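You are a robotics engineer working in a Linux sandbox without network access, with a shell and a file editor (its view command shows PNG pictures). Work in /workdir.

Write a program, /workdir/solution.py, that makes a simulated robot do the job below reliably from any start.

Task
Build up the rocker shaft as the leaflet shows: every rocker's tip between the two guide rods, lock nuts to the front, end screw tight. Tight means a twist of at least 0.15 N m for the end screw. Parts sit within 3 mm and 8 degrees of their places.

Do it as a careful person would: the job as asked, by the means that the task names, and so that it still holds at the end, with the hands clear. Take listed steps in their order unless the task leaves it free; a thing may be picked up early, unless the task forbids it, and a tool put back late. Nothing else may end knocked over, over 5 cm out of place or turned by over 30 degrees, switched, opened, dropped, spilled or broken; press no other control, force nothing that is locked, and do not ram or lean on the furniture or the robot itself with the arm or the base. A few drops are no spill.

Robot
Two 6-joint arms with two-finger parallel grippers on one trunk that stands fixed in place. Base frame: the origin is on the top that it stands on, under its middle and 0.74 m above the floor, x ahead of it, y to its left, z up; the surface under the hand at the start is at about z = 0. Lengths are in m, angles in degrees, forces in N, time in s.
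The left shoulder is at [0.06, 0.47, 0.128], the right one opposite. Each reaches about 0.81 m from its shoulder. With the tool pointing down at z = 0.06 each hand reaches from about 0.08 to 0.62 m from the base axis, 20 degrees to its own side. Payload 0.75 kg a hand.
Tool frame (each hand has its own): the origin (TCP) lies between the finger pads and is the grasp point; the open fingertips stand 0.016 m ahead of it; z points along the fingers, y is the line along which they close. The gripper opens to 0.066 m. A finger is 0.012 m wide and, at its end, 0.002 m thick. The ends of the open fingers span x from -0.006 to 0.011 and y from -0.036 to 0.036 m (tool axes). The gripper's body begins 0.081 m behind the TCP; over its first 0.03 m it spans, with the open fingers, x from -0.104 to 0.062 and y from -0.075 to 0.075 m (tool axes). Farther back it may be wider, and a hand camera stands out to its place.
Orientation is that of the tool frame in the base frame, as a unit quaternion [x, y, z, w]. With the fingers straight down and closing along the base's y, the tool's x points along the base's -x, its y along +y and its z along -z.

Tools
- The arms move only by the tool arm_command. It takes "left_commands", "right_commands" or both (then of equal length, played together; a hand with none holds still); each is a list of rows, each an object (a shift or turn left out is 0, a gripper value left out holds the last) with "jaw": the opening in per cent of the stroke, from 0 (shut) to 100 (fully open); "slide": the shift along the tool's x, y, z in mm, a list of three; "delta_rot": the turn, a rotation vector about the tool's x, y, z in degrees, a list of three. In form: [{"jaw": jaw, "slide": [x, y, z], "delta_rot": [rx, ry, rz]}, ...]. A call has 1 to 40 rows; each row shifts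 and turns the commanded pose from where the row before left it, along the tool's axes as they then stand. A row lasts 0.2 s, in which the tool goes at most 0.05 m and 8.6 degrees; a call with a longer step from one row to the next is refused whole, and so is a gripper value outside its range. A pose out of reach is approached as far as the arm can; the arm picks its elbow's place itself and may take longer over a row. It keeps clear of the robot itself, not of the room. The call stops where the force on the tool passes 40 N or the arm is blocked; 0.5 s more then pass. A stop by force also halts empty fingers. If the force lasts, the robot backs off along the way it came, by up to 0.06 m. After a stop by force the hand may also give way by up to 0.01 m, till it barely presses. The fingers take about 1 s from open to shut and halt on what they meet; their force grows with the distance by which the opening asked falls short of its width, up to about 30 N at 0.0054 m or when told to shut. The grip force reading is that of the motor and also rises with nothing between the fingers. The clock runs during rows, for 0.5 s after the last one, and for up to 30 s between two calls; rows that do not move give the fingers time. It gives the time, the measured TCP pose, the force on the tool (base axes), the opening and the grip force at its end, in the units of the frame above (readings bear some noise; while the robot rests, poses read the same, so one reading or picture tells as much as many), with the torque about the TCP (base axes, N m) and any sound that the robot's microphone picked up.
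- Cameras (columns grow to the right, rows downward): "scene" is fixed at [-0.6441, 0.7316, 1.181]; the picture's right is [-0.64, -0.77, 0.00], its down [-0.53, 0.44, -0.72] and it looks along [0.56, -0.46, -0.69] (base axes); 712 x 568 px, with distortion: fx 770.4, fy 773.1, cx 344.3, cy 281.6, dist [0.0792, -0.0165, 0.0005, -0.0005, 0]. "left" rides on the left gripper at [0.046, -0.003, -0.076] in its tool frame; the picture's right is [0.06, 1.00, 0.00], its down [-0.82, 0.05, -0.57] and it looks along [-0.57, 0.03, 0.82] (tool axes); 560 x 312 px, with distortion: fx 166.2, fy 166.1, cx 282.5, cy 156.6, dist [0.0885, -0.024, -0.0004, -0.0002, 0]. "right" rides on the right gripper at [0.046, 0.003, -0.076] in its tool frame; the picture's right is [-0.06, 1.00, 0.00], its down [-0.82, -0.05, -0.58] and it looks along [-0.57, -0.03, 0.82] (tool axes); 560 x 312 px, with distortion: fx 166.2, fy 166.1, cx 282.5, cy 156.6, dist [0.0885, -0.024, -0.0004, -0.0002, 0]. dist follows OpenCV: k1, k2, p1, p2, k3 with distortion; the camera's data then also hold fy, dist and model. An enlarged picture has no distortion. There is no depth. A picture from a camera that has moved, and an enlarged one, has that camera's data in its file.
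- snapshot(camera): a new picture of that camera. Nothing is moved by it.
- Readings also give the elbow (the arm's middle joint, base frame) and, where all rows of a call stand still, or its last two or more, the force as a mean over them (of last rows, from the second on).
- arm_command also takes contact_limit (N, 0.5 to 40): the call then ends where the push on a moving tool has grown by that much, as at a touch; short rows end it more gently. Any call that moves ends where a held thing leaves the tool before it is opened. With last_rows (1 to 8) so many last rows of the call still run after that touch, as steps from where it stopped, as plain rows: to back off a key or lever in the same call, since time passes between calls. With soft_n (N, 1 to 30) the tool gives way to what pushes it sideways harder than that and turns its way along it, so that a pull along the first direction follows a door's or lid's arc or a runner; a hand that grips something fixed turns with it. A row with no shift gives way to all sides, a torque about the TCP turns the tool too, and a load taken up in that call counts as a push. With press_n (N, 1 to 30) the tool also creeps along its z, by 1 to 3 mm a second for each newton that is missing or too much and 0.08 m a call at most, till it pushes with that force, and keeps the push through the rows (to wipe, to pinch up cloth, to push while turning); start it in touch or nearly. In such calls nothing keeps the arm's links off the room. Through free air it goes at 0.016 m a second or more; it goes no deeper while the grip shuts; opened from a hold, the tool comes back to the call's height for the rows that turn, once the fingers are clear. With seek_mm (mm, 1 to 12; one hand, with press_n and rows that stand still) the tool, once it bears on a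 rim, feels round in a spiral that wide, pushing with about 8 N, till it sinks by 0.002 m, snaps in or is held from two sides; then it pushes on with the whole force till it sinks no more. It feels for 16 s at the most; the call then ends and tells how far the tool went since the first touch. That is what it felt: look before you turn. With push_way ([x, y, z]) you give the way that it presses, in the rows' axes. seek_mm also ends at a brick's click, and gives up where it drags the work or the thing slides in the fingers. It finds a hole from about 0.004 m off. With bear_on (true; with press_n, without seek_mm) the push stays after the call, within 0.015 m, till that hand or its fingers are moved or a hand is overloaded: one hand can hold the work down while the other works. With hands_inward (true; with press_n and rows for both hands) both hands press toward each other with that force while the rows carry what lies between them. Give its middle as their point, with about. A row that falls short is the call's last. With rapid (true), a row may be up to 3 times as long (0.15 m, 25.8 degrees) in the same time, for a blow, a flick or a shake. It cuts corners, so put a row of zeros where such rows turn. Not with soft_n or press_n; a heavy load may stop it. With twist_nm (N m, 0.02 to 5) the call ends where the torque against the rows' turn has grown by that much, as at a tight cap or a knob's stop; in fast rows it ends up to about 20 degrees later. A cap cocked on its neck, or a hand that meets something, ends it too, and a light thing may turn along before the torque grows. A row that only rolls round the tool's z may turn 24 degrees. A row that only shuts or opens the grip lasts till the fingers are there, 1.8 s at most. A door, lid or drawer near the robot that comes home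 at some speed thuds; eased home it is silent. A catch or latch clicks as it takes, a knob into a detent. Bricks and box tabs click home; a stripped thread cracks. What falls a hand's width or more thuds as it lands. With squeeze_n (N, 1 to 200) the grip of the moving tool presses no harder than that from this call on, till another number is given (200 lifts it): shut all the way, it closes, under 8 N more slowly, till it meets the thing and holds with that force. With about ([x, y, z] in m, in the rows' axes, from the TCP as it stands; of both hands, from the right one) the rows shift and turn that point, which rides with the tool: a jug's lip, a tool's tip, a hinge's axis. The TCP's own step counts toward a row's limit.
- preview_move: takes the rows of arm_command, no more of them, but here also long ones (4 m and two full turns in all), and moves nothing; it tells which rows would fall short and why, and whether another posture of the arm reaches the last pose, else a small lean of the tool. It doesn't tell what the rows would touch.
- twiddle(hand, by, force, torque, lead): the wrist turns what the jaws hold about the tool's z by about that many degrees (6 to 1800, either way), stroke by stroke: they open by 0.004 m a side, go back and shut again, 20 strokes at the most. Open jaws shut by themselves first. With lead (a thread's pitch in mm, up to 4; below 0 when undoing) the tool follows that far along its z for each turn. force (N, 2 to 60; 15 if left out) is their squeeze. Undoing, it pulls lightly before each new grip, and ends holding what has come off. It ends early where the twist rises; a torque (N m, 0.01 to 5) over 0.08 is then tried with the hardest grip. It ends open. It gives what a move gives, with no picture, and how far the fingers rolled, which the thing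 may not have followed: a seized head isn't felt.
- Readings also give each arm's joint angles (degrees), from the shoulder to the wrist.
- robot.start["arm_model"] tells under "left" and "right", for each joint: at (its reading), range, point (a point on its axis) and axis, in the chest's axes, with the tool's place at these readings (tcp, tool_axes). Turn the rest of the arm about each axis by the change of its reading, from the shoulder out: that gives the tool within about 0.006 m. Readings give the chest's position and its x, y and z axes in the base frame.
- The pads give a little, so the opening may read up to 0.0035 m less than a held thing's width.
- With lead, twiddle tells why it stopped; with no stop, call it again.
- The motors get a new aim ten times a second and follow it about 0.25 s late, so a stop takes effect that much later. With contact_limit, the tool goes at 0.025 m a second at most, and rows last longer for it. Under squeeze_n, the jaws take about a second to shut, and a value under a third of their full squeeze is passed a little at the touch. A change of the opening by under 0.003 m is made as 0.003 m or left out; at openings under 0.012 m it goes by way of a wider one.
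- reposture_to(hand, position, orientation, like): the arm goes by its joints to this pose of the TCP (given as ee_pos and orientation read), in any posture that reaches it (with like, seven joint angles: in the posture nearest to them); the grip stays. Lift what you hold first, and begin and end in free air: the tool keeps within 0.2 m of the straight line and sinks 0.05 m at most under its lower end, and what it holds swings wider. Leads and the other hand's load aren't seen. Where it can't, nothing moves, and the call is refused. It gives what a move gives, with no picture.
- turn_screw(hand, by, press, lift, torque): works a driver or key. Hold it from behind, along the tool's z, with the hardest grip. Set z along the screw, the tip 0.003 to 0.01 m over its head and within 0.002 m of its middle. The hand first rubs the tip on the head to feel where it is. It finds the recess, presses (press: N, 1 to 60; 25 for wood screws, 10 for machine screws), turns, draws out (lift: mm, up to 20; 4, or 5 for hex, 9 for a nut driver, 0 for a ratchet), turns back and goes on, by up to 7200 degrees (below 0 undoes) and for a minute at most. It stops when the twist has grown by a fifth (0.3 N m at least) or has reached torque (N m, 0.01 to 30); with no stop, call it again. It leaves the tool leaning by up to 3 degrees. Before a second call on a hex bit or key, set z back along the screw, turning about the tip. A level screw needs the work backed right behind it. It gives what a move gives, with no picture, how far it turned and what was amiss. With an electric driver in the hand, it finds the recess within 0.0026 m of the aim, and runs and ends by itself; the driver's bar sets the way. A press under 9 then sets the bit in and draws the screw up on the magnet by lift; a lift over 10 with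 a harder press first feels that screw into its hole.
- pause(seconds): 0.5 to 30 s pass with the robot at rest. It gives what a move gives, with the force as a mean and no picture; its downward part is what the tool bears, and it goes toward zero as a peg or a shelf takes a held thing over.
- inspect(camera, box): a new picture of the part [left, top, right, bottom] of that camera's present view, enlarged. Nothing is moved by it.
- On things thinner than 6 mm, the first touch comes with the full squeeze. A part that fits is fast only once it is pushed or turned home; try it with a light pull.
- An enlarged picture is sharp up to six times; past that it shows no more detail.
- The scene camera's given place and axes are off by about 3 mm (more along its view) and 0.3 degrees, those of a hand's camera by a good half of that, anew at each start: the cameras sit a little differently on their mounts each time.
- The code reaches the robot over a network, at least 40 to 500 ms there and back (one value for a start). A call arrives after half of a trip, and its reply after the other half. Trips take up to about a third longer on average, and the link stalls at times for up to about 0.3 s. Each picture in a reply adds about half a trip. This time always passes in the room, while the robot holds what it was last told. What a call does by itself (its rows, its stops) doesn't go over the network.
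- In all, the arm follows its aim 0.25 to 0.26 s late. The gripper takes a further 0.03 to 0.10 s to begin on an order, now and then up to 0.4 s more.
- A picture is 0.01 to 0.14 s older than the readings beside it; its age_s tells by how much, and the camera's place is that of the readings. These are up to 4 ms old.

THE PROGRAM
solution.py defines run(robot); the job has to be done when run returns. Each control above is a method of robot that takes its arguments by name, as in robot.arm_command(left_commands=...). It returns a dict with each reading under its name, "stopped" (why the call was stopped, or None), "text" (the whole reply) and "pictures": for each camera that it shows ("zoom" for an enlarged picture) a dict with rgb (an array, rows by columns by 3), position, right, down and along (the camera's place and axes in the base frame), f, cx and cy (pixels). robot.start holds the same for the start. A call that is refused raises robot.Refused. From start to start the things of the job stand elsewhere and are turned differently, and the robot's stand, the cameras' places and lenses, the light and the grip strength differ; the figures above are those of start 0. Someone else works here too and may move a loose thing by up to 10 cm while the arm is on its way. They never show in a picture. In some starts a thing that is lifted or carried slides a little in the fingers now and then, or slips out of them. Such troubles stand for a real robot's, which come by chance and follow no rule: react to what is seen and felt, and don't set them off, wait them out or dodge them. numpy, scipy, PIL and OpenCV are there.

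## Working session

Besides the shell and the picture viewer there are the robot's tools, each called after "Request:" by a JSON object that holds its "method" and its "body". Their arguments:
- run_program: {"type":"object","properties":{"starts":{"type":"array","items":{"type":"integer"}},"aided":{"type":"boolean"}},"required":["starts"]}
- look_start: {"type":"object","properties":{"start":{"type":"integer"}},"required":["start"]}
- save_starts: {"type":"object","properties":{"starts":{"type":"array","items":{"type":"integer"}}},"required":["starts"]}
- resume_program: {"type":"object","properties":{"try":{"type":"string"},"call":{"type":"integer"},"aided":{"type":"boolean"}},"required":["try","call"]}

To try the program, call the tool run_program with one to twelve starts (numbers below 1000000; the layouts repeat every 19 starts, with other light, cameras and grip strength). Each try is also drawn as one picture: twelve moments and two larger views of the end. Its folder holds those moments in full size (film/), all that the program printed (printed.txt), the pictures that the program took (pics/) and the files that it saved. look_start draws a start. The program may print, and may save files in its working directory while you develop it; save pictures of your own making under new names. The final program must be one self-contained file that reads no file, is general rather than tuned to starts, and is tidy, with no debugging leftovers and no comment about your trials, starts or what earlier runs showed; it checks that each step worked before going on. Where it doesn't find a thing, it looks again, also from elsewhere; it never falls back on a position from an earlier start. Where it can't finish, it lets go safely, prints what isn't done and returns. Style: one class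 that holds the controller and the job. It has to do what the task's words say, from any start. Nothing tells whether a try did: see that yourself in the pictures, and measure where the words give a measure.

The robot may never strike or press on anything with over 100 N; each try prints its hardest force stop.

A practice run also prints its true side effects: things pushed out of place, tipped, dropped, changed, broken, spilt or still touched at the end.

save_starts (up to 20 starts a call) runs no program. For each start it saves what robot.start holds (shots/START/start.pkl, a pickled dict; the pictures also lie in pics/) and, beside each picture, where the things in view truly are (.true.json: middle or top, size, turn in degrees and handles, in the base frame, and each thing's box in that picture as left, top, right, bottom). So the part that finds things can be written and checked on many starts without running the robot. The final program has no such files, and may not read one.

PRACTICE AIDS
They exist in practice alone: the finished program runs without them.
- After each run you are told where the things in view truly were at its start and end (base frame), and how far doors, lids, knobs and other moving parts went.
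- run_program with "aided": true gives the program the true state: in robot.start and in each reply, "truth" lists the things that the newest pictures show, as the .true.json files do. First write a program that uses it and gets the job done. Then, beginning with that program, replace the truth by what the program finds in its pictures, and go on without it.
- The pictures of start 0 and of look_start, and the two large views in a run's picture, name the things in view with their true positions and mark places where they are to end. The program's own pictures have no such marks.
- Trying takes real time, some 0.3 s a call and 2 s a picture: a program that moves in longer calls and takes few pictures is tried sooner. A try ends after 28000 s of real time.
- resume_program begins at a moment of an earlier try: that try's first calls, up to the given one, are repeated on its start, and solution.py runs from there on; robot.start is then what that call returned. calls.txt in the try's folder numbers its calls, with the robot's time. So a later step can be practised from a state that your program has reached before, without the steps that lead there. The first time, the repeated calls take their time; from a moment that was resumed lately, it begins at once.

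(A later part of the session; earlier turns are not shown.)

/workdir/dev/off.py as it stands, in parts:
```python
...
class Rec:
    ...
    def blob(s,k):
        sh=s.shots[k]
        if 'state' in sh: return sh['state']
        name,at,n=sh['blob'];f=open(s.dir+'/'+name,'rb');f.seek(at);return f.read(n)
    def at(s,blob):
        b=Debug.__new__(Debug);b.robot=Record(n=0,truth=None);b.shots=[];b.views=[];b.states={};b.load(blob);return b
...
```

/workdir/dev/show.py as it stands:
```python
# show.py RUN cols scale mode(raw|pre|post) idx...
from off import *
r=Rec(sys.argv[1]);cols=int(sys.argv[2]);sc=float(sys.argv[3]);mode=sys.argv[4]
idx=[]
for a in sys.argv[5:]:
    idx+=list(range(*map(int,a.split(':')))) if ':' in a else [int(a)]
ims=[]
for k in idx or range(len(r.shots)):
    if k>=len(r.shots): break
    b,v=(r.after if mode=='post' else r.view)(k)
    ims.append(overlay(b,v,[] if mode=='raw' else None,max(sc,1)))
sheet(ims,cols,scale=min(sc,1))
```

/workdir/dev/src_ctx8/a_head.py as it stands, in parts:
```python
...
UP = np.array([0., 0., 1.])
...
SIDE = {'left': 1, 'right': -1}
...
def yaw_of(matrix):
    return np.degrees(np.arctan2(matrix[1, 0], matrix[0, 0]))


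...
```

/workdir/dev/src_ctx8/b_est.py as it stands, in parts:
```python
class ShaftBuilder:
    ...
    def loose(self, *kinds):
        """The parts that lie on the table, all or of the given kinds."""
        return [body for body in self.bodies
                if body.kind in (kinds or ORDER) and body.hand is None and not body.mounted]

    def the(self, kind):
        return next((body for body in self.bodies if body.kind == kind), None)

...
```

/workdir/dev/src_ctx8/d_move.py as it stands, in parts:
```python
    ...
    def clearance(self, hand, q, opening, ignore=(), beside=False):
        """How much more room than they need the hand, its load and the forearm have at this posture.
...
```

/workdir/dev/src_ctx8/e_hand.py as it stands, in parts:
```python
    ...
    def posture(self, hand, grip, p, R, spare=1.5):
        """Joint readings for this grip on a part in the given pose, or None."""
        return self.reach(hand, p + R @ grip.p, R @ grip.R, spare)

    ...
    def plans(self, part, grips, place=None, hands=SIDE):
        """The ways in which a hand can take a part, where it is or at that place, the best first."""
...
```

View /workdir/v/a.png

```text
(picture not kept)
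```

```bash
cd /workdir; sed -n 280,380p dev/src/a_head.py; sed -n 1,55p dev/src/b_est.py
```

```text
def box_points(x, y, z):
    return np.array(list(product(*(np.linspace(a, b, int((b - a) / 14) + 2) for a, b in (x, y, z)))))


FINGER_POINTS = wire(FINGER, 9)
PALM_POINTS = np.concatenate([box_points(*box) for box in PALM])


def shape_edges(form, eye, spacing, fine):
    """Points, tangents and loop numbers of the edges that a shape shows to an eye.

    spacing is an angle in radians. Seen from the eye, a tangent has the material on its left.
    """
    points, tangents = [], []
    for solid in form.solids:
        facing = solid.faces @ np.r_[eye, 1] > 0
        ends = solid.ends[facing[:, 0] != facing[:, 1]]
        if solid.plain and len(ends):
            rays = (ends - eye) / np.linalg.norm(ends - eye, axis=2, keepdims=True)
            sweep = np.cross(rays[:, 0], rays[:, 1])
            sides = (ends[:, 1] - ends[:, 0]) * np.sign(sweep @ (eye - solid.middle))[:, None]
            spots, index = along_segments(ends, np.linalg.norm(sweep, axis=1) + 1e-9, spacing)
            points.append(spots)
            tangents.append(sides[index] / (np.linalg.norm(sides[index], axis=1, keepdims=True) + 1e-9))
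    for radius, z in form.rims + (form.fine_rims if fine else []):
        ring = circle(1, corners=max(12, int(2 * np.pi * radius / spacing / np.linalg.norm(eye - z * UP))))
        ring /= ring[0, 0]
        points.append(level(ring * radius, z))
        tangents.append(level(ring[:, ::-1] * [1, -1], 0))
    loops = np.repeat(np.arange(len(points)), [len(loop) for loop in points])
    return np.concatenate(points), np.concatenate(tangents), loops


def blocks_view(solid, eye, points, margin):
    """Which points lie behind a solid grown by the margin, all in the solid's frame."""
    rays = points - eye
    toward = solid.middle - eye
    if (np.linalg.norm(np.cross(rays, toward), axis=1) / np.linalg.norm(rays, axis=1)).min() > solid.size + margin:
        return np.zeros(len(points), bool)
    rate = rays @ solid.planes[:, :3].T
    cross = (margin - solid.planes @ np.r_[eye, 1]) / np.where(np.abs(rate) < 1e-9, 1e-9, rate)
    enter = np.where(rate < 0, cross, 0).max(1)
    hidden = enter < np.where(rate >= 0, cross, 1).min(1, initial=1)
    if solid.bore:
        ends = (solid.high[2] - 1.2, solid.low[2] + 1.2)
        shares = [np.clip((z - eye[2]) / np.where(rays[:, 2] == 0, 1e-9, rays[:, 2]), 0, 1) for z in ends]
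        radii = [np.linalg.norm(eye[:2] + rays[:, :2] * share[:, None], axis=1) for share in shares]
        hidden &= np.maximum(*radii) > solid.bore - margin
    return hidden


# Pictures.

def sample(image, pixels):
    pixels = pixels.astype(np.float32)
    flat = pixels.reshape(-1, pixels.shape[-2], 2)
    values = cv2.remap(image, flat[..., 0], flat[..., 1], cv2.INTER_LINEAR, borderMode=cv2.BORDER_REPLICATE)
    return values.reshape(pixels.shape[:-1] + image.shape[2:])


def colour_of(rgb, background):
    """Lightness, redness and yellowness against the background, as logarithms."""
    red, green, blue = np.moveaxis(np.log((rgb + 4) / (background + 4)), -1, 0)
    return (red + green + blue) / 3, red - green, green - blue


def edge_field(image, blur):
    """The structure tensor of a picture, in a form from which edge_strength reads."""
    smooth = cv2.GaussianBlur(image, (0, 0), blur)
    gx, gy = (cv2.Sobel(smooth, cv2.CV_32F, *order, scale=blur / 8) for order in ((1, 0), (0, 1)))
    return np.dstack([(gx * gx - gy * gy).sum(2), 2 * (gx * gy).sum(2)])


def edge_strength(field, pixels, normals):
    """0 to 1: how plainly an edge with that normal runs through each pixel."""
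    tensor = sample(field, pixels)
    nx, ny = normals[..., 0], normals[..., 1]
    across = np.maximum(tensor[..., 0] * (nx * nx - ny * ny) + tensor[..., 1] * 2 * nx * ny, 0)
    return across / (across + 0.3 ** 2)


def measure_edges(image, pixels, normals, reach):
    """Offset along each normal to the plainest edge near by, and that edge's weight."""
    offsets = np.arange(-reach - 1.5, reach + 1.6, 0.5)
    line = pixels[:, None] + offsets[:, None] * normals[:, None]
    along = normals[:, None, ::-1] * [1.2, -1.2]
    profile = sum(sample(image, line + k * along) for k in (-1, 0, 1)) / 3
    slope, offsets = np.linalg.norm(profile[:, 4:] - profile[:, :-4], axis=2), offsets[2:-2]
    peak = (slope[:, 1:-1] >= slope[:, :-2]) & (slope[:, 1:-1] >= slope[:, 2:])
    best = np.argmax(peak * slope[:, 1:-1] * np.exp(-(offsets[1:-1] / reach) ** 2), 1) + 1
    rows = np.arange(len(best))
    before, at, after = (slope[rows, best + k] for k in (-1, 0, 1))
    fraction = np.clip(0.5 * (before - after) / np.minimum(before - 2 * at + after, -1e-6), -1, 1)
    return offsets[best] + 0.5 * fraction, peak[rows, best - 1] * at ** 2 / (at ** 2 + 0.5 ** 2)


class ShaftBuilder:
    """The controller and the job."""

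    class Failed(Exception):
        """A step that could not be done."""

    def __init__(self, robot):
        self.robot = robot
        self.reply = robot.start
        self.covariance = np.zeros((0, 0))
        self.bodies = [self.new_body('trunk', (0, 0, 0))]
        self.jig = None
        self.stack = []
        self.lost_at = None
        self.key_home = None
        self.lifts = {}
        self.witness = None
        self.arms = {hand: self.new_arm(hand) for hand in SIDE}

    # What is known: the arms' calibration and the bodies' poses.

    def new_state(self, sigmas):
        first = len(self.covariance)
        self.covariance = block_diag(self.covariance, np.diag(np.square(sigmas)))
        return np.arange(first, len(self.covariance))

    def new_arm(self, hand):
        p, R = self.read_pose(hand)
        position, axes = self.read_camera(self.robot.start['pictures'][hand])
        q = inverse(hand, p, R)
        return Record(hand=hand, cal=np.zeros(len(ARM_SIGMA)), state=self.new_state(ARM_SIGMA),
                      mount=(R.T @ (position - p), R.T @ axes), lens=self.robot.start['pictures'][hand],
                      command=None, aimed=None, last_seen=q, lag=np.zeros(6), play=np.zeros(6), jaw=STROKE)

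    def read_pose(self, hand):
        return (np.array(self.reply[hand + '_ee_pos']) * 1000,
                Rotation.from_quat(self.reply[hand + '_orientation']).as_matrix())

    @staticmethod
    def read_camera(picture):
        axes = np.array([picture['right'], picture['down'], picture['along']]).T
        return np.array(picture['position']) * 1000, Rotation.from_matrix(axes).as_matrix()

    def joints(self, hand):
        """The joint readings, in the finer form that the reading of the pose gives."""
        if hand not in self.reply:
            q = inverse(hand, *self.read_pose(hand))
            read = np.delete(self.reply[hand + '_joint angles'], 2)
            self.reply[hand] = q if q is not None and np.abs(q - read).max() < 1 else read
        return self.reply[hand]

    def opening(self, hand):
        return self.reply[hand + '_gripper_width'] * 1000

    def tool(self, hand, q=None, cal=None):
```

```bash
cd /workdir/dev; sed -n '/^\[46[0-9] /,/^\[490 /p' ../runs/037_start37/printed.txt | cut -c1-220 | head -50; python3 show.py 037_start37 2 1 pre 153:157
```

```text
[460 t=738 v149]  settle [0.34 1.08 0.29 0.01 0.12 0.17] -> [ 0.27 -0.4   0.3   0.08  0.03  0.2 ] 2 moves
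[461 t=738 v150]  track exhaust ok p [148.35   7.34 263.31] axis [-0.02  0.14] yaw -90.7 agree 0.94 inhand [-3.91 -0.25 23.39] jig [148.74   7.01]
[462 t=740 v150]  nudge z 251.6 err [-0.1  -0.49 -1.6   0.37 -0.2  -0.13] F=[1.2, -11.7, 3.8] T=[0.11, 0.06, 0.05] w=30.4 g=33.4
[463 t=742 v150]  jaws 0 F=[3.3, -11.9, 4.0] T=[0.04, 0.08, -0.1] w=31.0 g=6.7
[464 t=743 v150]  nudge z 244.0 err [-0.1  -0.44  1.    0.33  0.19 -0.18] F=[2.9, -9.3, 3.9] T=[0.12, -0.03, -0.03] w=31.0 g=7.2
[465 t=744 v150]  nudge z 234.0 err [ 0.38 -0.32 -0.84  0.25  0.12 -0.1 ] F=[0.8, -0.6, 4.0] T=[0.16, 0.04, 0.09] w=31.0 g=6.6
[466 t=746 v150]  nudge z 225.9 err [ 0.12 -0.35 -0.77  0.26  0.02 -0.35] F=[0.4, -1.9, 3.8] T=[0.18, -0.01, 0.03] w=31.0 g=6.8
[467 t=747 v150]  nudge z 224.0 err [ 0.17 -0.58  0.44 -0.27 -0.06 -0.16] F=[-0.5, 2.5, -0.9] T=[-0.11, 0.08, 0.11] w=31.0 g=6.9
[468 t=748 v150]  jaws 40.0 F=[-0.7, 0.0, 2.5] T=[0.16, 0.02, 0.08] w=39.9 g=0.1
[469 t=750 v150]  slide [148.17  17.82 302.6 ] err [ 0.04 -0.09 -0.43  0.06 -0.18 -0.2 ] F=[-1.7, 9.4, -6.6] T=[-0.13, -0.02, -0.05] w=39.9 g=0.0
[469 t=750 v150] MARK check_seat 
[470 t=750 v151]  track exhaust ok p [148.79   7.06 190.77] axis [0.03 0.05] yaw -90.4 agree 0.98   jig [148.73   6.96]
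[470 t=750 v151] MARK mount pedestal
[470 t=750 v151] PICK key [ 221.44 -350.12] yaw -115 right cost 7.3 36 lean -45 head 180 [ 49.36   8.13 119.07 -12.64  95.4  165.79]
[472 t=756 v151]  jaws 36 F=[1.5, -0.8, -0.1] T=[0.06, 0.01, 0.07] w=37.0 g=0.1
[475 t=760 v153]  track key ok p [ 218.66 -349.51    6.  ] axis [0. 0.] yaw -115.9 agree 0.95   jig [148.73   6.96]
[475 t=760 v153]  track block ok p [ 217.64 -351.76   -0.  ] axis [-0.  0.] yaw -115.1 agree 1.00   jig [148.73   6.96]
[476 t=762 v153]  slide [ 226.56 -333.24  102.76] err [-0.55 -0.91 -1.32 -0.27  0.09  0.19] F=[5.2, 7.2, -1.0] T=[-0.14, 0.04, 0.0] w=37.0 g=0.0
[477 t=762 v154]  track key ok p [ 218.62 -349.73    6.  ] axis [0. 0.] yaw -115.9 agree 0.97   jig [148.73   6.96]
[477 t=762 v154]  track block ok p [ 217.65 -351.76   -0.  ] axis [-0.  0.] yaw -115.1 agree 1.00   jig [148.73   6.96]
[478 t=764 v154]  settle [-0.55 -1.1  -1.43 -0.26  0.11  0.2 ] -> [ 0.19 -0.16  0.11 -0.05 -0.01  0.21] 1 moves
[479 t=765 v154]  slide [ 222.35 -342.05   93.22] err [ 0.45 -0.94  0.11 -0.02 -0.03  0.18] F=[4.8, 7.5, -2.4] T=[-0.04, 0.15, -0.02] w=37.0 g=0.1
[480 t=766 v154]  jaws 0 F=[5.1, 7.1, -0.2] T=[-0.09, 0.08, -0.07] w=14.9 g=33.1
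[481 t=769 v154]  slide [ 221.83 -341.33  133.1 ] err [ 0.16  1.05  0.26  0.16 -0.05  0.06] F=[-1.5, 0.3, -7.1] T=[0.11, -0.08, -0.09] w=14.9 g=33.3
[482 t=769 v155]  track key ok p [ 216.56 -354.4    44.74] axis [0.21 1.81] yaw -116.0 agree 1.00 inhand [53.12  0.6  71.34] jig [148.73   6.96]
[482 t=769 v155] RAKE [125.57 -33.65   0.  ] pedestal [-21.14 -81.43] yaw -81 right cost 11.3 0 lean -60 head 60 [  70.78   12.97  122.75   67.94   67.35 -132.74]
[486 t=783 v157]  track pedestal unseen p [-21.14 -81.43  -0.  ] axis [0. 0.] yaw -81.0 agree 0.00   jig [148.73   6.96]
[486 t=783 v157] LOSE pedestal [-21.14 -81.43  -0.  ]
[486 t=783 v157] MISHAP the pedestal is no longer where it was ['mount', 'fetch', 'rake', 'approach', 'approach', 'look']
[487 t=785 v157]  jaws 0 F=[0.8, 2.0, 4.3] T=[-0.13, 0.04, 0.06] w=14.9 g=33.3
Trying again: the pedestal is no longer where it was
[490 t=799 v158]  track block ok p [ 217.62 -351.78   -0.  ] axis [-0.  0.] yaw -115.1 agree 1.00   jig [148.73   6.96]
```

View /workdir/v/a.png

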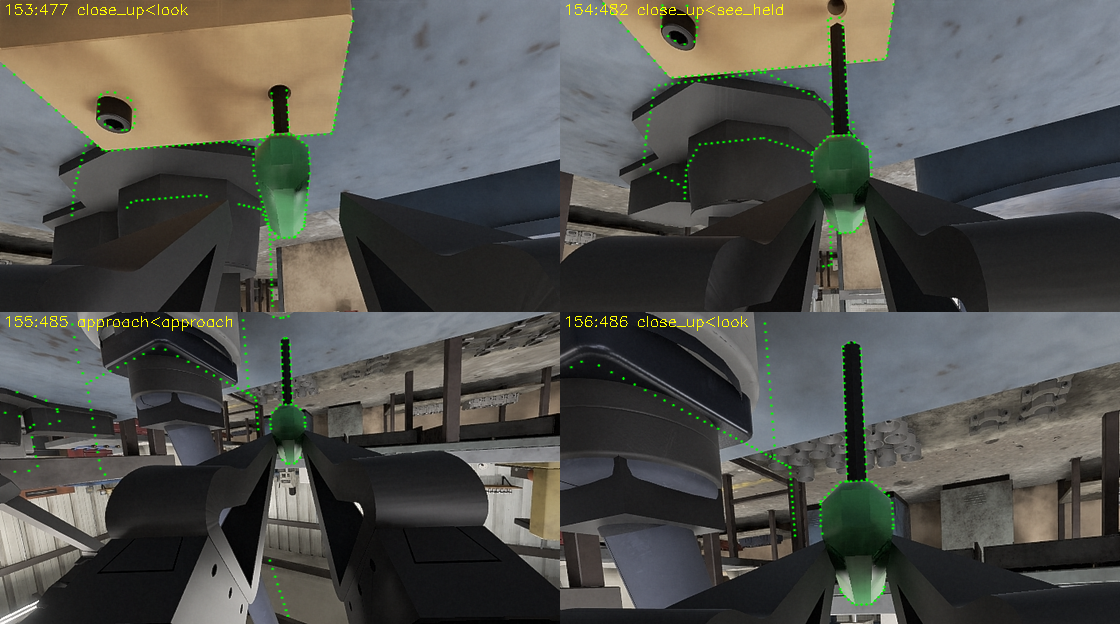

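```bash
cd /workdir/dev; cat > t35.py <<'E'
from off import *
r=Rec('037_start32')
ks=[k for k,s in enumerate(r.shots) if s['n']<=468]
b=r.at(r.blob(ks[-1])); b.verbose=False
part=[p for p in b.loose('pedestal')][0]; print(part.p, yaw_of(part.R), {h:(b.arms[h].cal[:9]) for h in SIDE})
key=b.the('key'); print(key.p,yaw_of(key.R))
for x in b.bodies: 
    if not x.mounted: print(x.kind,x.p,round(yaw_of(x.R)))
grips=[g for g in b.grips(key,(-45,)) if abs(g.R[2,1])<0.1]
for plan in b.plans(key,grips): print('fetch',plan.hand,plan.cost,plan.q)
g=grips[0]; tip=-g.p@g.R; print('tip',tip)
hooks=b.hooks(part,tip,10,range(-60,-91,-5))
for h in hooks:
    q=b.posture('left',h,part.p,part.R,-3)
    if q is not None:
        qs=[b.posture('left',h,part.p+z*UP,part.R,-3) for z in (0,20,40)]
        print('lean %.0f head %.0f'%(np.degrees(np.arcsin(h.R[2,0])),yaw_of(part.R@h.R)),q,[None if x is None else round(b.clearance('left',x,0,[part]),1) for x in qs])
E
python3 t35.py
```

```text
[-85.97  77.39  -0.  ] 118.23248017690264 {'left': array([-1.05,  0.25, -0.38,  3.62,  2.51, -2.61,  0.47,  1.16, -3.56]), 'right': array([ 0.61, -0.15,  0.05, -1.35,  2.  ,  0.46,  1.1 , -1.08, -2.42])}
[168.77 324.08   6.  ] 82.31132876443368
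trunk [0. 0. 0.] 0
leaflet [-427.  232.    0.] -15
cap [ 84.98 245.27  -0.01] -10
block [164.77 326.    -0.  ] 83
screw [238.14 314.71  36.  ] 82
key [168.77 324.08   6.  ] 82
pedestal [-85.97  77.39  -0.  ] 118
collar [26.62 84.06  0.  ] 5
intake [ 100.43 -193.3    -0.01] 77
tip [55.63  0.   67.21]
lean -80 head -12 [  78.22   39.56   93.77   61.92   97.85 -135.03] [np.float64(-47.5), np.float64(-52.6), np.float64(-47.5)]
lean -85 head -12 [  77.33   42.97   92.46   64.23  101.34 -136.55] [np.float64(-54.3), np.float64(-45.0), np.float64(-53.2)]
lean -90 head 48 [  76.67   46.48   91.03   66.52  104.85 -137.83] [np.float64(-48.8), np.float64(-49.1), np.float64(-48.8)]
lean -70 head -2 [  79.04   27.68  106.29   62.62   83.15 -132.76] [np.float64(-16.9), np.float64(-16.4), np.float64(-16.7)]
lean -75 head -2 [  77.48   30.83  105.78   65.06   86.81 -135.78] [np.float64(-17.1), np.float64(-16.5), np.float64(-16.8)]
lean -80 head -2 [  76.18   34.19  105.05   67.27   90.54 -138.48] [np.float64(-15.4), np.float64(-16.6), np.float64(-15.9)]
lean -85 head -2 [  75.14   37.71  104.1    69.31   94.33 -140.88] [np.float64(-16.7), np.float64(-15.8), np.float64(-16.9)]
lean -90 head 48 [  74.38   41.36  102.95   71.25   98.15 -142.99] [np.float64(-16.8), np.float64(-16.7), np.float64(-15.8)]
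lean -70 head 8 [  78.09   22.43  116.15   69.46   75.68 -134.91] [np.float64(-11.5), np.float64(-4.1), np.float64(2.1)]
lean -75 head 8 [  76.3    25.65  116.13   71.97   79.73 -138.92] [np.float64(-4.9), np.float64(0.5), np.float64(5.4)]
lean -80 head 8 [  74.8    29.15  115.8    74.1    83.88 -142.52] [np.float64(5.2), np.float64(7.1), np.float64(9.8)]
lean -85 head 8 [  73.61   32.88  115.16   75.93   88.1  -145.76] [np.float64(9.6), np.float64(10.8), np.float64(10.8)]
lean -90 head 48 [  72.73   36.79  114.23   77.54   92.37 -148.66] [np.float64(-3.4), np.float64(10.2), np.float64(10.2)]
lean -70 head 18 [  78.12   17.34  125.5    77.98   68.53 -137.76] [np.float64(-1.1), np.float64(3.9), np.float64(11.3)]
lean -75 head 18 [  76.1    20.71  125.96   80.66   73.22 -142.79] [np.float64(5.5), np.float64(9.8), np.float64(15.9)]
lean -80 head 18 [  74.4    24.47  126.02   82.76   78.02 -147.31] [np.float64(15.8), np.float64(16.9), np.float64(20.5)]
lean -85 head 18 [  73.03   28.53  125.67   84.38   82.9  -151.37] [np.float64(9.6), np.float64(25.1), np.float64(26.3)]
lean -90 head 48 [  72.01   32.84  124.92   85.63   87.79 -155.02] [np.float64(-3.4), np.float64(16.6), np.float64(30.4)]
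lean -75 head 28 [  77.33   16.07  135.17   91.68   67.39 -147.52] [np.float64(25.3), np.float64(28.7), np.float64(33.2)]
lean -80 head 28 [  75.42   20.2   135.62   93.75   73.2  -152.9 ] [np.float64(22.5), np.float64(34.9), np.float64(38.6)]
lean -85 head 28 [  73.87   24.77  135.55   95.1    79.05 -157.74] [np.float64(9.6), np.float64(29.6), np.float64(44.0)]
lean -90 head 48 [  72.7    29.63  134.96   95.9    84.85 -162.07] [np.float64(-3.4), np.float64(16.6), np.float64(36.6)]
lean -80 head 38 [  78.57   16.51  144.38  107.73   69.73 -159.23] [np.float64(22.5), np.float64(37.7), np.float64(48.9)]
lean -85 head 38 [  76.88   21.77  144.59  108.71   77.04 -164.62] [np.float64(9.6), np.float64(18.7), np.float64(29.8)]
lean -90 head 48 [  75.58   27.42  144.14  108.91   84.18 -169.47] [np.float64(-3.4), np.float64(10.5), np.float64(12.5)]
```

```bash
cd /workdir/dev; cat >> t35.py <<'E'
print('--- key grips')
for g in b.grips(key,range(-70,61,10)):
    q=b.posture('left',g,key.p,key.R,-12)
    if q is not None:
        qs=[b.posture('left',g,key.p+s,key.R,-12) for s in (0*UP,key.R@g.away*20,key.R@g.away*40,40*UP)]
        print('lean %.0f side %.0f head %.0f'%(np.degrees(np.arcsin(g.R[2,0])),np.degrees(np.arcsin(g.R[2,1])),yaw_of(key.R@g.R)),q,[None if x is None else round(float(b.clearance('left',x,36,[key])),1) for x in qs], qs[2])
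E
python3 t35.py | sed -n '/--- key/,$p'; cat mock.py
```

```text
--- key grips
lean -70 side 0 head 82 [ -20.08   -7.81  163.32   52.43   80.46 -155.82] [-24.4, -25.6, -25.6, -13.5] [ -31.5    -8.65  158.59   42.22   88.03 -154.82]
lean -60 side 0 head 82 [ -14.    -20.45  162.51   50.78   76.69 -142.02] [-21.2, -21.2, -16.2, 3.8] [ -25.94  -21.9   157.77   41.8    86.66 -142.37]
lean -50 side 0 head 82 [  -5.01  -30.35  160.63   47.09   71.5  -126.83] [-15.2, -6.7, 6.2, 20.5] [ -17.18  -32.7   155.84   40.06   83.5  -128.27]
lean -40 side 0 head 82 [   6.88  -36.64  157.91   40.33   65.26 -109.85] [-4.1, 11.1, 16.0, 27.7] [  -4.48  -40.09  153.     35.73   78.21 -111.96]
lean -30 side 0 head 82 [ 20.66 -39.04 154.58  29.92  59.79 -90.82] [9.8, 19.9, 23.9, 34.7] [ 11.81 -43.35 149.48  27.56  72.15 -92.94]
lean -20 side 0 head 82 [ 34.32 -37.89 150.85  17.26  57.44 -71.21] [21.7, 27.9, 32.8, 42.4] [ 29.09 -42.41 145.49  16.21  68.42 -72.57]
lean -10 side 0 head 82 [ 46.06 -34.05 146.89   5.42  58.98 -53.99] [29.3, 35.8, 42.8, 46.8] [ 44.03 -38.1  141.22   4.98  68.87 -54.45]
lean -0 side 0 head 82 [ 55.25 -28.48 142.83  -3.62  63.26 -40.88] [35.5, 43.3, 49.9, 49.9] [ 55.25 -31.68 136.81  -3.62  72.48 -40.88]
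lean 10 side 0 head 82 [ 62.11 -21.92 138.79  -9.9   68.9  -31.59] [39.5, 48.9, 50.0, 50.0] [ 63.2  -24.14 132.38  -9.5   77.59 -31.5 ]
lean 20 side 0 head 82 [ 67.17 -14.86 134.85 -14.19  75.05 -25.1 ] [38.9, 50.0, 50.0, 50.0] [ 68.78 -16.11 128.02 -13.48  83.26 -25.1 ]
lean 30 side 0 head 82 [ 70.88  -7.57 131.09 -17.22  81.31 -20.5 ] [38.5, 50.0, 50.0, 50.0] [ 72.73  -7.91 123.84 -16.29  89.07 -20.66]
lean 40 side 0 head 82 [ 73.6   -0.25 127.57 -19.47  87.51 -17.17] [38.2, 50.0, 50.0, 50.0] [ 75.54   0.27 119.89 -18.41  94.84 -17.5 ]
lean 50 side 0 head 82 [ 75.59   7.01 124.37 -21.25  93.55 -14.68] [38.1, 50.0, 48.7, 50.0] [ 77.55   8.32 116.28 -20.13 100.49 -15.2 ]
lean 60 side 0 head 82 [ 76.99  14.13 121.53 -22.77  99.4  -12.77] [35.1, 34.6, 17.4, 50.0] [ 78.95  16.17 113.06 -21.63 105.96 -13.47]
lean -42 side 45 head 20 [-40.52  -3.14 170.06  49.63  81.24 146.71] [-54.7, -55.4, -54.3, -33.0] [-53.75  -4.07 164.86  36.82  88.1  148.62]
lean -38 side 45 head 32 [-45.27 -21.02 174.22  49.35  82.21 156.24] [-52.4, -53.5, -53.5, -35.4] [-62.08 -21.13 168.84  34.72  91.95 154.33]
lean -33 side 45 head 42 [-49.64 -44.99 176.86  48.44  87.84 171.41] [-51.0, -53.0, None, -33.9] None
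lean -27 side 45 head 52 [ -53.15  -72.7   177.08   48.75   97.2  -168.7 ] [-51.5, None, None, -30.8] None
lean -42 side -45 head 145 [ -16.76    6.25  153.21   44.45   87.11 -114.91] [-16.7, -11.8, -3.3, 2.1] [ -24.32    6.74  147.65   37.56   92.81 -113.46]
lean -38 side -45 head 133 [ -10.03    1.91  149.55   41.32   86.57 -107.05] [-3.1, 4.2, 14.3, 17.8] [ -16.75    2.32  143.76   35.61   92.9  -106.04]
lean -33 side -45 head 122 [ -3.08  -0.86 145.75  37.45  86.1  -99.66] [10.6, 18.4, 22.6, 32.9] [ -8.98  -0.51 139.67  32.82  92.85 -98.92]
lean -27 side -45 head 113 [  4.01  -2.29 141.92  32.97  85.94 -92.7 ] [19.4, 25.0, 31.3, 35.0] [ -1.08  -1.97 135.52  29.3   92.94 -92.11]
lean -21 side -45 head 105 [ 11.14  -2.6  138.16  28.07  86.25 -86.16] [26.4, 33.9, 41.5, 36.6] [  6.88  -2.24 131.4   25.22  93.36 -85.66]
lean -14 side -45 head 97 [ 18.21  -1.97 134.55  22.91  87.11 -80.1 ] [26.7, 40.0, 50.0, 38.3] [ 14.76  -1.49 127.42  20.75  94.27 -79.66]
lean -7 side -45 head 89 [ 25.12  -0.55 131.15  17.67  88.57 -74.61] [27.1, 41.0, 50.0, 41.1] [ 22.45   0.13 123.64  16.09  95.72 -74.21]
lean -0 side -45 head 82 [ 31.8    1.52 128.03  12.48  90.55 -69.75] [27.7, 41.8, 50.0, 42.8] [ 29.86   2.46 120.14  11.38  97.67 -69.4 ]
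lean 7 side -45 head 75 [ 38.18   4.11 125.24   7.44  92.98 -65.58] [27.1, 41.0, 50.0, 44.5] [ 36.9    5.35 116.99   6.74 100.05 -65.3 ]
lean 14 side -45 head 68 [ 44.23   7.09 122.83   2.6   95.71 -62.11] [26.7, 40.0, 50.0, 46.3] [ 43.55   8.68 114.26   2.23 102.7  -61.92]
lean 21 side -45 head 60 [ 49.95  10.37 120.84  -2.03  98.62 -59.31] [26.4, 38.6, 50.0, 48.1] [ 49.78  12.32 112.    -2.12 105.51 -59.25]
lean 27 side -45 head 52 [ 55.33  13.87 119.32  -6.47 101.56 -57.13] [26.2, 37.1, 47.9, 50.0] [ 55.62  16.18 110.27  -6.32 108.31 -57.24]
lean 33 side -45 head 42 [ 60.4   17.51 118.31 -10.75 104.43 -55.52] [26.2, 35.2, 44.3, 50.0] [ 61.09  20.16 109.1  -10.39 111.   -55.82]
lean 38 side -45 head 32 [ 65.18  21.23 117.81 -14.89 107.14 -54.39] [21.7, 30.8, 39.7, 50.0] [ 66.24  24.19 108.53 -14.34 113.48 -54.91]
lean -70 side 0 head -98 [ 77.83  20.12 119.42 -24.29 105.63 168.47] [37.6, 18.9, 0.2, 37.8] [ 79.8   22.91 110.59 -23.17 111.76 167.61]
lean -60 side 0 head -98 [ 76.83  13.16 121.89 -22.95  99.95 166.91] [38.1, 37.2, 20.2, 50.0] [ 78.82  15.27 113.4  -21.81 106.47 166.24]
lean -50 side 0 head -98 [ 75.35   6.01 124.78 -21.45  94.06 164.97] [38.1, 50.0, 50.0, 50.0] [ 77.35   7.39 116.67 -20.32 100.96 164.48]
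lean -40 side 0 head -98 [ 73.27  -1.27 128.04 -19.67  87.97 162.43] [38.2, 50.0, 50.0, 50.0] [ 75.26  -0.68 120.33 -18.6   95.27 162.13]
lean -30 side 0 head -98 [ 70.43  -8.6  131.6  -17.41  81.73 159.01] [38.5, 50.0, 50.0, 50.0] [ 72.33  -8.87 124.31 -16.48  89.47 158.89]
lean -20 side 0 head -98 [ 66.55 -15.86 135.39 -14.36  75.41 154.28] [38.9, 50.0, 50.0, 50.0] [ 68.22 -17.07 128.53 -13.65  83.62 154.31]
lean -10 side 0 head -98 [ 61.27 -22.88 139.35 -10.01  69.21 147.58] [39.5, 50.0, 50.0, 50.0] [ 62.4  -25.06 132.9   -9.61  77.92 147.69]
lean -0 side 0 head -98 [ 54.11 -29.33 143.4   -3.62  63.54 137.98] [36.9, 44.8, 49.4, 49.4] [ 54.11 -32.51 137.33  -3.62  72.79 137.98]
lean 10 side 0 head -98 [ 44.57 -34.71 147.45   5.57  59.29 124.49] [28.6, 37.0, 44.4, 45.5] [ 42.46 -38.74 141.74   5.13  69.23 123.98]
lean 20 side 0 head -98 [ 32.5  -38.23 151.39  17.49  57.85 106.91] [20.3, 28.4, 33.4, 41.0] [ 27.13 -42.72 145.98  16.4   68.9  105.47]
lean 30 side 0 head -98 [ 18.7  -38.93 155.07  30.01  60.25  87.14] [8.7, 20.0, 25.3, 31.4] [  9.78 -43.19 149.93  27.52  72.64  85.01]
lean 40 side 0 head -98 [  5.09 -35.99 158.33  40.13  65.54  68.16] [-5.5, 9.9, 16.9, 19.0] [ -6.17 -39.42 153.38  35.36  78.38  66.15]
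lean 50 side 0 head -98 [ -6.42 -29.17 160.95  46.7   71.37  51.25] [-15.9, -10.6, 2.4, 15.5] [-18.38 -31.59 156.13  39.51  83.18  50.04]
lean 60 side 0 head -98 [-14.99 -18.82 162.69  50.35  76.12  36.13] [-23.1, -23.1, -18.1, -10.6] [-26.72 -20.45 157.94  41.26  85.91  36.11]
lean -42 side 45 head -160 [ 71.42  27.91 110.99 -17.58 113.69 126.4 ] [23.0, 11.9, -0.1, 25.6] [ 72.57  31.58 101.12 -17.14 119.89 125.61]
lean -38 side 45 head -148 [ 67.19  24.24 111.36 -13.14 110.77 126.38] [25.2, 33.7, 32.5, 50.0] [ 68.    27.59 101.54 -12.82 117.24 125.87]
lean -33 side 45 head -138 [ 62.73  20.52 112.36  -8.67 107.52 125.9 ] [26.2, 35.5, 48.5, 50.0] [ 63.19  23.51 102.7   -8.48 114.21 125.66]
lean -27 side 45 head -128 [ 58.03  16.8  113.98  -4.14 104.04 124.87] [26.2, 37.2, 50.0, 50.0] [ 58.08  19.38 104.56  -4.12 110.87 124.85]
lean -21 side 45 head -120 [ 53.05  13.14 116.16   0.49 100.41 123.21] [26.4, 38.6, 50.0, 50.0] [ 52.64  15.29 107.07   0.3  107.36 123.37]
lean -14 side 45 head -112 [ 47.77   9.62 118.86   5.28  96.78 120.84] [26.7, 40.0, 50.0, 50.0] [ 46.84  11.32 110.17   4.82 103.8  121.14]
lean -7 side 45 head -105 [ 42.2    6.32 122.03  10.28  93.27 117.71] [27.1, 41.0, 50.0, 50.0] [ 40.66   7.58 113.79   9.47 100.35 118.11]
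lean -0 side 45 head -98 [ 36.32   3.36 125.6   15.51  90.05 113.77] [27.7, 41.8, 50.0, 50.0] [ 34.1    4.21 117.84  14.27  97.18 114.25]
lean 7 side 45 head -91 [ 30.17   0.86 129.52  20.97  87.27 109.02] [27.1, 41.0, 50.0, 50.0] [ 27.18   1.34 122.25  19.2   94.45 109.56]
lean 14 side 45 head -83 [ 23.79  -1.04 133.72  26.6   85.07 103.47] [26.7, 40.0, 50.0, 50.0] [ 19.95  -0.86 126.94  24.17  92.28 104.06]
lean 21 side 45 head -75 [ 17.25  -2.17 138.13  32.29  83.54  97.17] [26.4, 38.6, 50.0, 50.0] [ 12.47  -2.22 131.83  29.04  90.76  97.84]
lean 27 side 45 head -67 [ 10.62  -2.33 142.68  37.87  82.71  90.17] [12.9, 24.0, 35.1, 35.3] [  4.86  -2.53 136.83  33.62  89.86  90.97]
lean 33 side 45 head -58 [  4.    -1.28 147.26  43.15  82.53  82.49] [-5.7, 3.7, 14.3, 15.3] [ -2.79  -1.55 141.84  37.68  89.46  83.5 ]
lean 38 side 45 head -47 [ -2.49   1.29 151.79  47.93  82.87  74.1 ] [-24.0, -16.7, -8.0, -5.3] [-10.39   1.01 146.74  41.02  89.33  75.44]
lean -42 side -45 head -35 [  86.75   23.53  119.65  -30.83  106.69 -147.06] [17.4, 20.5, None, 43.1] None
lean 27 side -45 head -128 [ 39.77 -77.93 177.88  30.68  26.29  84.  ] [-29.6, -45.9, None, -21.3] None
lean 33 side -45 head -138 [-21.33 -55.36 179.56  63.75  72.27   9.21] [-43.4, -46.5, -52.3, -30.5] [-65.74 -53.76 175.15  38.6  104.41  -9.78]
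lean 38 side -45 head -148 [-27.95 -25.03 177.79  64.14  75.57 -19.43] [-50.1, -47.0, -54.9, -28.6] [-53.43 -27.23 173.57  42.23  89.8  -21.24]
# kinematic dry run of the whole job with perfect sight: mock.py LAYOUTS...
from t25 import *
import off,copy
off.SAG[:]=0;off.PLAY[:]=0;off.PLAY_BY_LOAD[:]=0
class Refused(Exception): pass
class Rob:
    Refused=Refused
    def __init__(s,start):
        s.start=start;s.r={k:v for k,v in start.items() if k!='pictures'};s.t=0;s.n=0;s.pics=0;s.cmd={};s.rolls=0
    def out(s):
        s.n+=1;s.t+=0.8;s.r['time_s']=s.t;return {**s.r,'stopped':None,'text':''}
    def put(s,hand,p,R):
        s.cmd[hand]=p,R;q=inverse(hand,p,R)
        if q is None or q[0]>77.5 or abs(q[5])>175 or q[4]>126: print('   !!reach',hand,q)
        s.r[hand+'_ee_pos']=p/1000;s.r[hand+'_orientation']=Rotation.from_matrix(R).as_quat();s.r[hand+'_joint angles']=np.insert(q,2,0)
    def reposture_to(s,hand,position,orientation,like):
        s.put(hand,np.array(position)*1000,Rotation.from_quat(orientation).as_matrix());return s.out()
    def arm_command(s,squeeze_n=None,**kw):
        (k,rows),=kw.items();hand=k.split('_')[0]
        for row in rows:
            s.t+=0.2
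            if 'jaw' in row:
                s.t+=0.8;w=row['jaw']*.66
                if w==0: w=s.b.width
                s.r[hand+'_gripper_width']=w/1000;continue
            assert np.linalg.norm(row['slide'])<=50 and (np.linalg.norm(row['delta_rot'])<=8.6 or np.linalg.norm(row['delta_rot'][:2])<.1),row
            p,R=s.cmd[hand];s.put(hand,p+R@row['slide'],R@from_rotvec(np.array(row['delta_rot'])))
        return s.out()
class Mock(ShaftBuilder):
    width=13
    def get_bearings(s):
        for hand in SIDE:
            s.take_turn(hand);s.travel(hand,s.pose_above(hand,s.jig.p+420*UP))
        s.survey(220)
    def photograph(s,hand,box): s.robot.pics+=1;s.robot.t+=.4;return None
    def track(s,view,bodies=None): return list(bodies or []),[]
    def update(s,view): pass
    def lose(s,x): pass
    def rake(s,x): p=x.p.copy();super().rake(x);print('   raked',x.kind,p,x.p,'key'*bool(s.the('key').hand))
    def pick(s,plan): s.width=plan.grip.width;super().pick(plan)
    def gauge_screw(s,screw,hand):
        screw.R=turn(2,(CAP_TOP-screw.p[2])/1.25*-360+s.phase);s.width=13
    def find_standing_key(s,key,hand): pass
    def twist(s,hand): s.robot.rolls+=1;return 0.14 if s.robot.rolls<s.nroll else 0.7
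    def recover(s):
        print('   MISHAP',s.step,sys.exc_info()[1],[f.name for f in traceback.extract_tb(sys.exc_info()[2])][1:]);super().recover()
    def persist(s,step,*a):
        s.step=(step.__name__,a,len(s.stack));t=s.robot.t;c=time.process_time();super().persist(step,*a);s.times.append((step.__name__,s.robot.t-t,time.process_time()-c))
for a in sys.argv[1:]:
    i=int(a);b0=setup(i);rob=Rob(b0.robot.start);b=Mock(rob);rob.b=b;b.times=[]
    rng=np.random.default_rng(i+int(time.time()));b.phase=rng.uniform(0,60);b.nroll=rng.integers(15,45)
    b.bodies,b.jig,b.key_home=b0.bodies,b0.jig,b0.key_home
    for x in b.bodies[2:]: b.doubt(x,ON_TABLE)
    for kind in b.missing():
        while kind in b.missing(): b.keep(b.new_body(kind,(330+60*len(b.missing()),200*b.jig.R[0,0],0),yaw_of(b.jig.R)-90));print('   added',kind)
    print('==',i,flush=True)
    try: b.build()
    except Exception: traceback.print_exc(file=sys.stdout)
    T={}
    for n,t,c in b.times: T[n]=T.get(n,0)+np.array([t,c])
    print('   t %.0f calls %d pics %d'%(rob.t,rob.n,rob.pics),' '.join(f'{n}:{t[0]:.0f}/{t[1]:.0f}' for n,t in T.items()),flush=True)
```

```bash
cd /workdir/dev; cat tr.py slips.py; python3 tr.py 037_start19 037_start23 037_start25 037_start32 2>&1 | cut -c1-200 | head -120
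```

```text
# tr.py RUN : when things moved on the table without being held (from the truth of each picture)
from off import *
for name in sys.argv[1:]:
    r=Rec(name);last={}
    print('==',name)
    def key(t): return t['name']
    prev=[]
    seen=[]
    for k,s in enumerate(r.shots):
        for t in s['truth'] or []:
            c=np.array(t['centre'])*1000
            if c[2]>50 and t['name']!='hex key': continue
            if not any(n==t['name'] and np.linalg.norm(c-p)<3 for n,p in seen):
                seen.append((t['name'],c))
                if k>22 and (c[2]<12 or t['name'] in('hex key','end screw','screw block')) and c[2]<60: print('  v',k,'call',s['n'],s['where'],t['name'],c,t['yaw'],t['tilt'])
# slips.py RUN : changes of the in-hand pose between looks
import sys,re,glob,numpy as np
for d in sorted(glob.glob(f'/workdir/runs/{sys.argv[1]}_start*'),key=lambda d:int(d.split('start')[-1])):
    out=[];last=None;n=0
    for l in open(d+'/printed.txt'):
        if 'PICK' in l: last=None;n+=1
        m=re.search(r'^\[(\d+) .*track (\w+) (\w+) p \[(.*?)\] axis \[(.*?)\] yaw (\S+) agree (\S+) inhand \[(.*?)\]',l)
        if m:
            p=np.array(m[8].split(),float)
            if last is not None and np.linalg.norm(p-last)>1.0: out.append(f'{n}:{m[2]}@{m[1]} d={np.round(p-last,1)} ax={m[5]} ag={m[7]}')
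            last=p
        if 'left the tool' in l and 'arm_command]' in l: out.append(f'{n}:LEFT '+l.split()[0])
    print(d.split('/')[-1],n,'picks;',' | '.join(out))
== 037_start19
  v 25 call 44 approach<approach screw block [ 295. -335.   18.] -78.0 0
  v 65 call 173 look_over<search intake rocker [283.  21.   8.] -33.0 0
  v 138 call 422 look_over<search exhaust rocker [154. 161.   8.] -83.0 0
  v 154 call 471 put_down<put_down shaft pedestal [ 353. -180.   10.] -90.0 0
  v 253 call 936 close_up<put_key_back hex key [ 326. -329.   48.] -76.0 0
== 037_start23
  v 34 call 80 check_seat<persist screw block [ 249. -359.   18.] -90.0 0
  v 39 call 99 look_over<search exhaust rocker [303. 199.   8.] 166.0 0
  v 47 call 119 put_down<put_down exhaust rocker [242. 269.   8.] -120.0 0
  v 113 call 344 look_over<search shaft pedestal [ 274. -114.   10.] -96.0 0
  v 131 call 410 put_down<put_down exhaust rocker [296. 195.   8.] -90.0 0
  v 146 call 466 look_over<search spacer sleeve [  91. -183.   10.] 144.0 180
  v 162 call 519 look_over<search exhaust rocker [140. 247.   8.] -103.0 0
  v 249 call 931 close_up<put_key_back hex key [ 282. -353.   48.] -89.0 0
== 037_start25
  v 23 call 40 approach<approach thrust collar [100. -78.   5.] -117.0 0
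  v 112 call 369 look_over<search exhaust rocker [283. 234.   8.] -109.0 0
  v 126 call 419 approach<approach screw block [ 142. -294.   18.] -60.0 0
  v 137 call 457 approach<approach exhaust rocker [118. 317.   8.] -173.0 0
  v 153 call 514 look_over<search shaft pedestal [ 306. -127.   10.] -90.0 0
== 037_start32
  v 29 call 59 look_over<search thrust collar [184.  87.   5.] -169.0 180
  v 36 call 77 look_over<search thrust collar [221. 113.   5.] -151.0 180
  v 123 call 365 put_down<put_down exhaust rocker [ 303. -167.    8.] 90.0 0
```

```bash
cd /workdir/dev; python3 slips.py 037 | cut -c1-900; cat ../runs/037_start23/calls.txt | sed -n '92,96p' | cut -c1-600; ls ../runs/037_start23 ../runs/037_start23/film
```

```text
037_start19 19 picks; 4:LEFT [168 | 17:LEFT [660 | 17:LEFT [696 | 19:key@898 d=[ 0.9 -0.5  0.2] ax= 0.54 -0.23 ag=0.50 | 19:key@899 d=[ 0.2 -2.4  2.8] ax=2.69 0.68 ag=1.00 | 19:key@918 d=[ 3.3 -1.5  0.6] ax= 1.9  -1.69 ag=0.59 | 19:key@921 d=[-4.  -2.3  2.9] ax=3.26 2.14 ag=1.00
037_start20 20 picks; 18:LEFT [613 | 18:LEFT [626 | 18:LEFT [636 | 19:key@684 d=[-1.6  0.   2.1] ax= 0.5 -1.7 ag=0.97 | 20:key@752 d=[-3.1 -0.1  4.2] ax=-1.13 -2.77 ag=1.00 | 20:key@761 d=[ 0.3  0.1 -3. ] ax=0.55 0.14 ag=0.87
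037_start23 22 picks; 2:LEFT [94 | 9:LEFT [339 | 13:LEFT [461 | 20:LEFT [719 | 21:key@841 d=[ 0.5  0.1 -1.4] ax=0.54 0.74 ag=0.94 | 22:key@913 d=[ 5.2  0.4 -3.1] ax=1.19 4.46 ag=0.91 | 22:key@923 d=[ 4.3 -0.   2. ] ax=0.64 0.22 ag=0.68
037_start25 22 picks; 9:LEFT [364 | 15:LEFT [509 | 20:LEFT [703 | 20:LEFT [728 | 21:key@778 d=[-0.   0.3 -1.3] ax=0.6  0.38 ag=0.83 | 22:key@882 d=[-2.3  1.   1.8] ax= 2.09 -0.88 ag=1.00
037_start30 18 picks; 
037_start31 20 picks; 18:LEFT [624 | 18:LEFT [639
037_start32 14 picks; 1:LEFT [54 | 2:LEFT [72
037_start33 20 picks; 18:LEFT [636 | 18:LEFT [650 | 19:key@684 d=[-1.3  1.   0.5] ax= 0.66 -1.73 ag=0.92
037_start34 18 picks; 16:screw@562 d=[ 0.5 -0.  -1.1] ax=0.32 0.59 ag=1.00 | 16:LEFT [604
037_start35 18 picks; 16:LEFT [613 | 16:LEFT [656 | 17:LEFT [722 | 18:key@817 d=[-1.2 -1.   1.5] ax=-0.66 -1.74 ag=0.86 | 18:key@818 d=[ 4.4  0.1 -4.4] ax=-2.04  2.09 ag=1.00 | 18:key@824 d=[-1.  -0.2  1.5] ax= 0.67 -2.09 ag=0.85
037_start36 17 picks; 
037_start37 19 picks; 9:exhaust@379 d=[-0.7 -0.  -0.9] ax=-0.18 -4.04 ag=0.96
92 172.4 s arm_command
93 172.7 s inspect
94 175.7 s arm_command
95 176.7 s arm_command
96 178.7 s arm_command
../runs/037_start23:
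calls.txt
film
film.png
pics
printed.txt
rec.pkl
solution.py
states0.bin
states1.bin
states2.bin

../runs/037_start23/film:
00_0s.png
01_57s.png
02_107s.png
03_156s.png
04_246s.png
05_383s.png
06_587s.png
07_765s.png
08_942s.png
09_1103s.png
10_1357s.png
11_1607s.png
```

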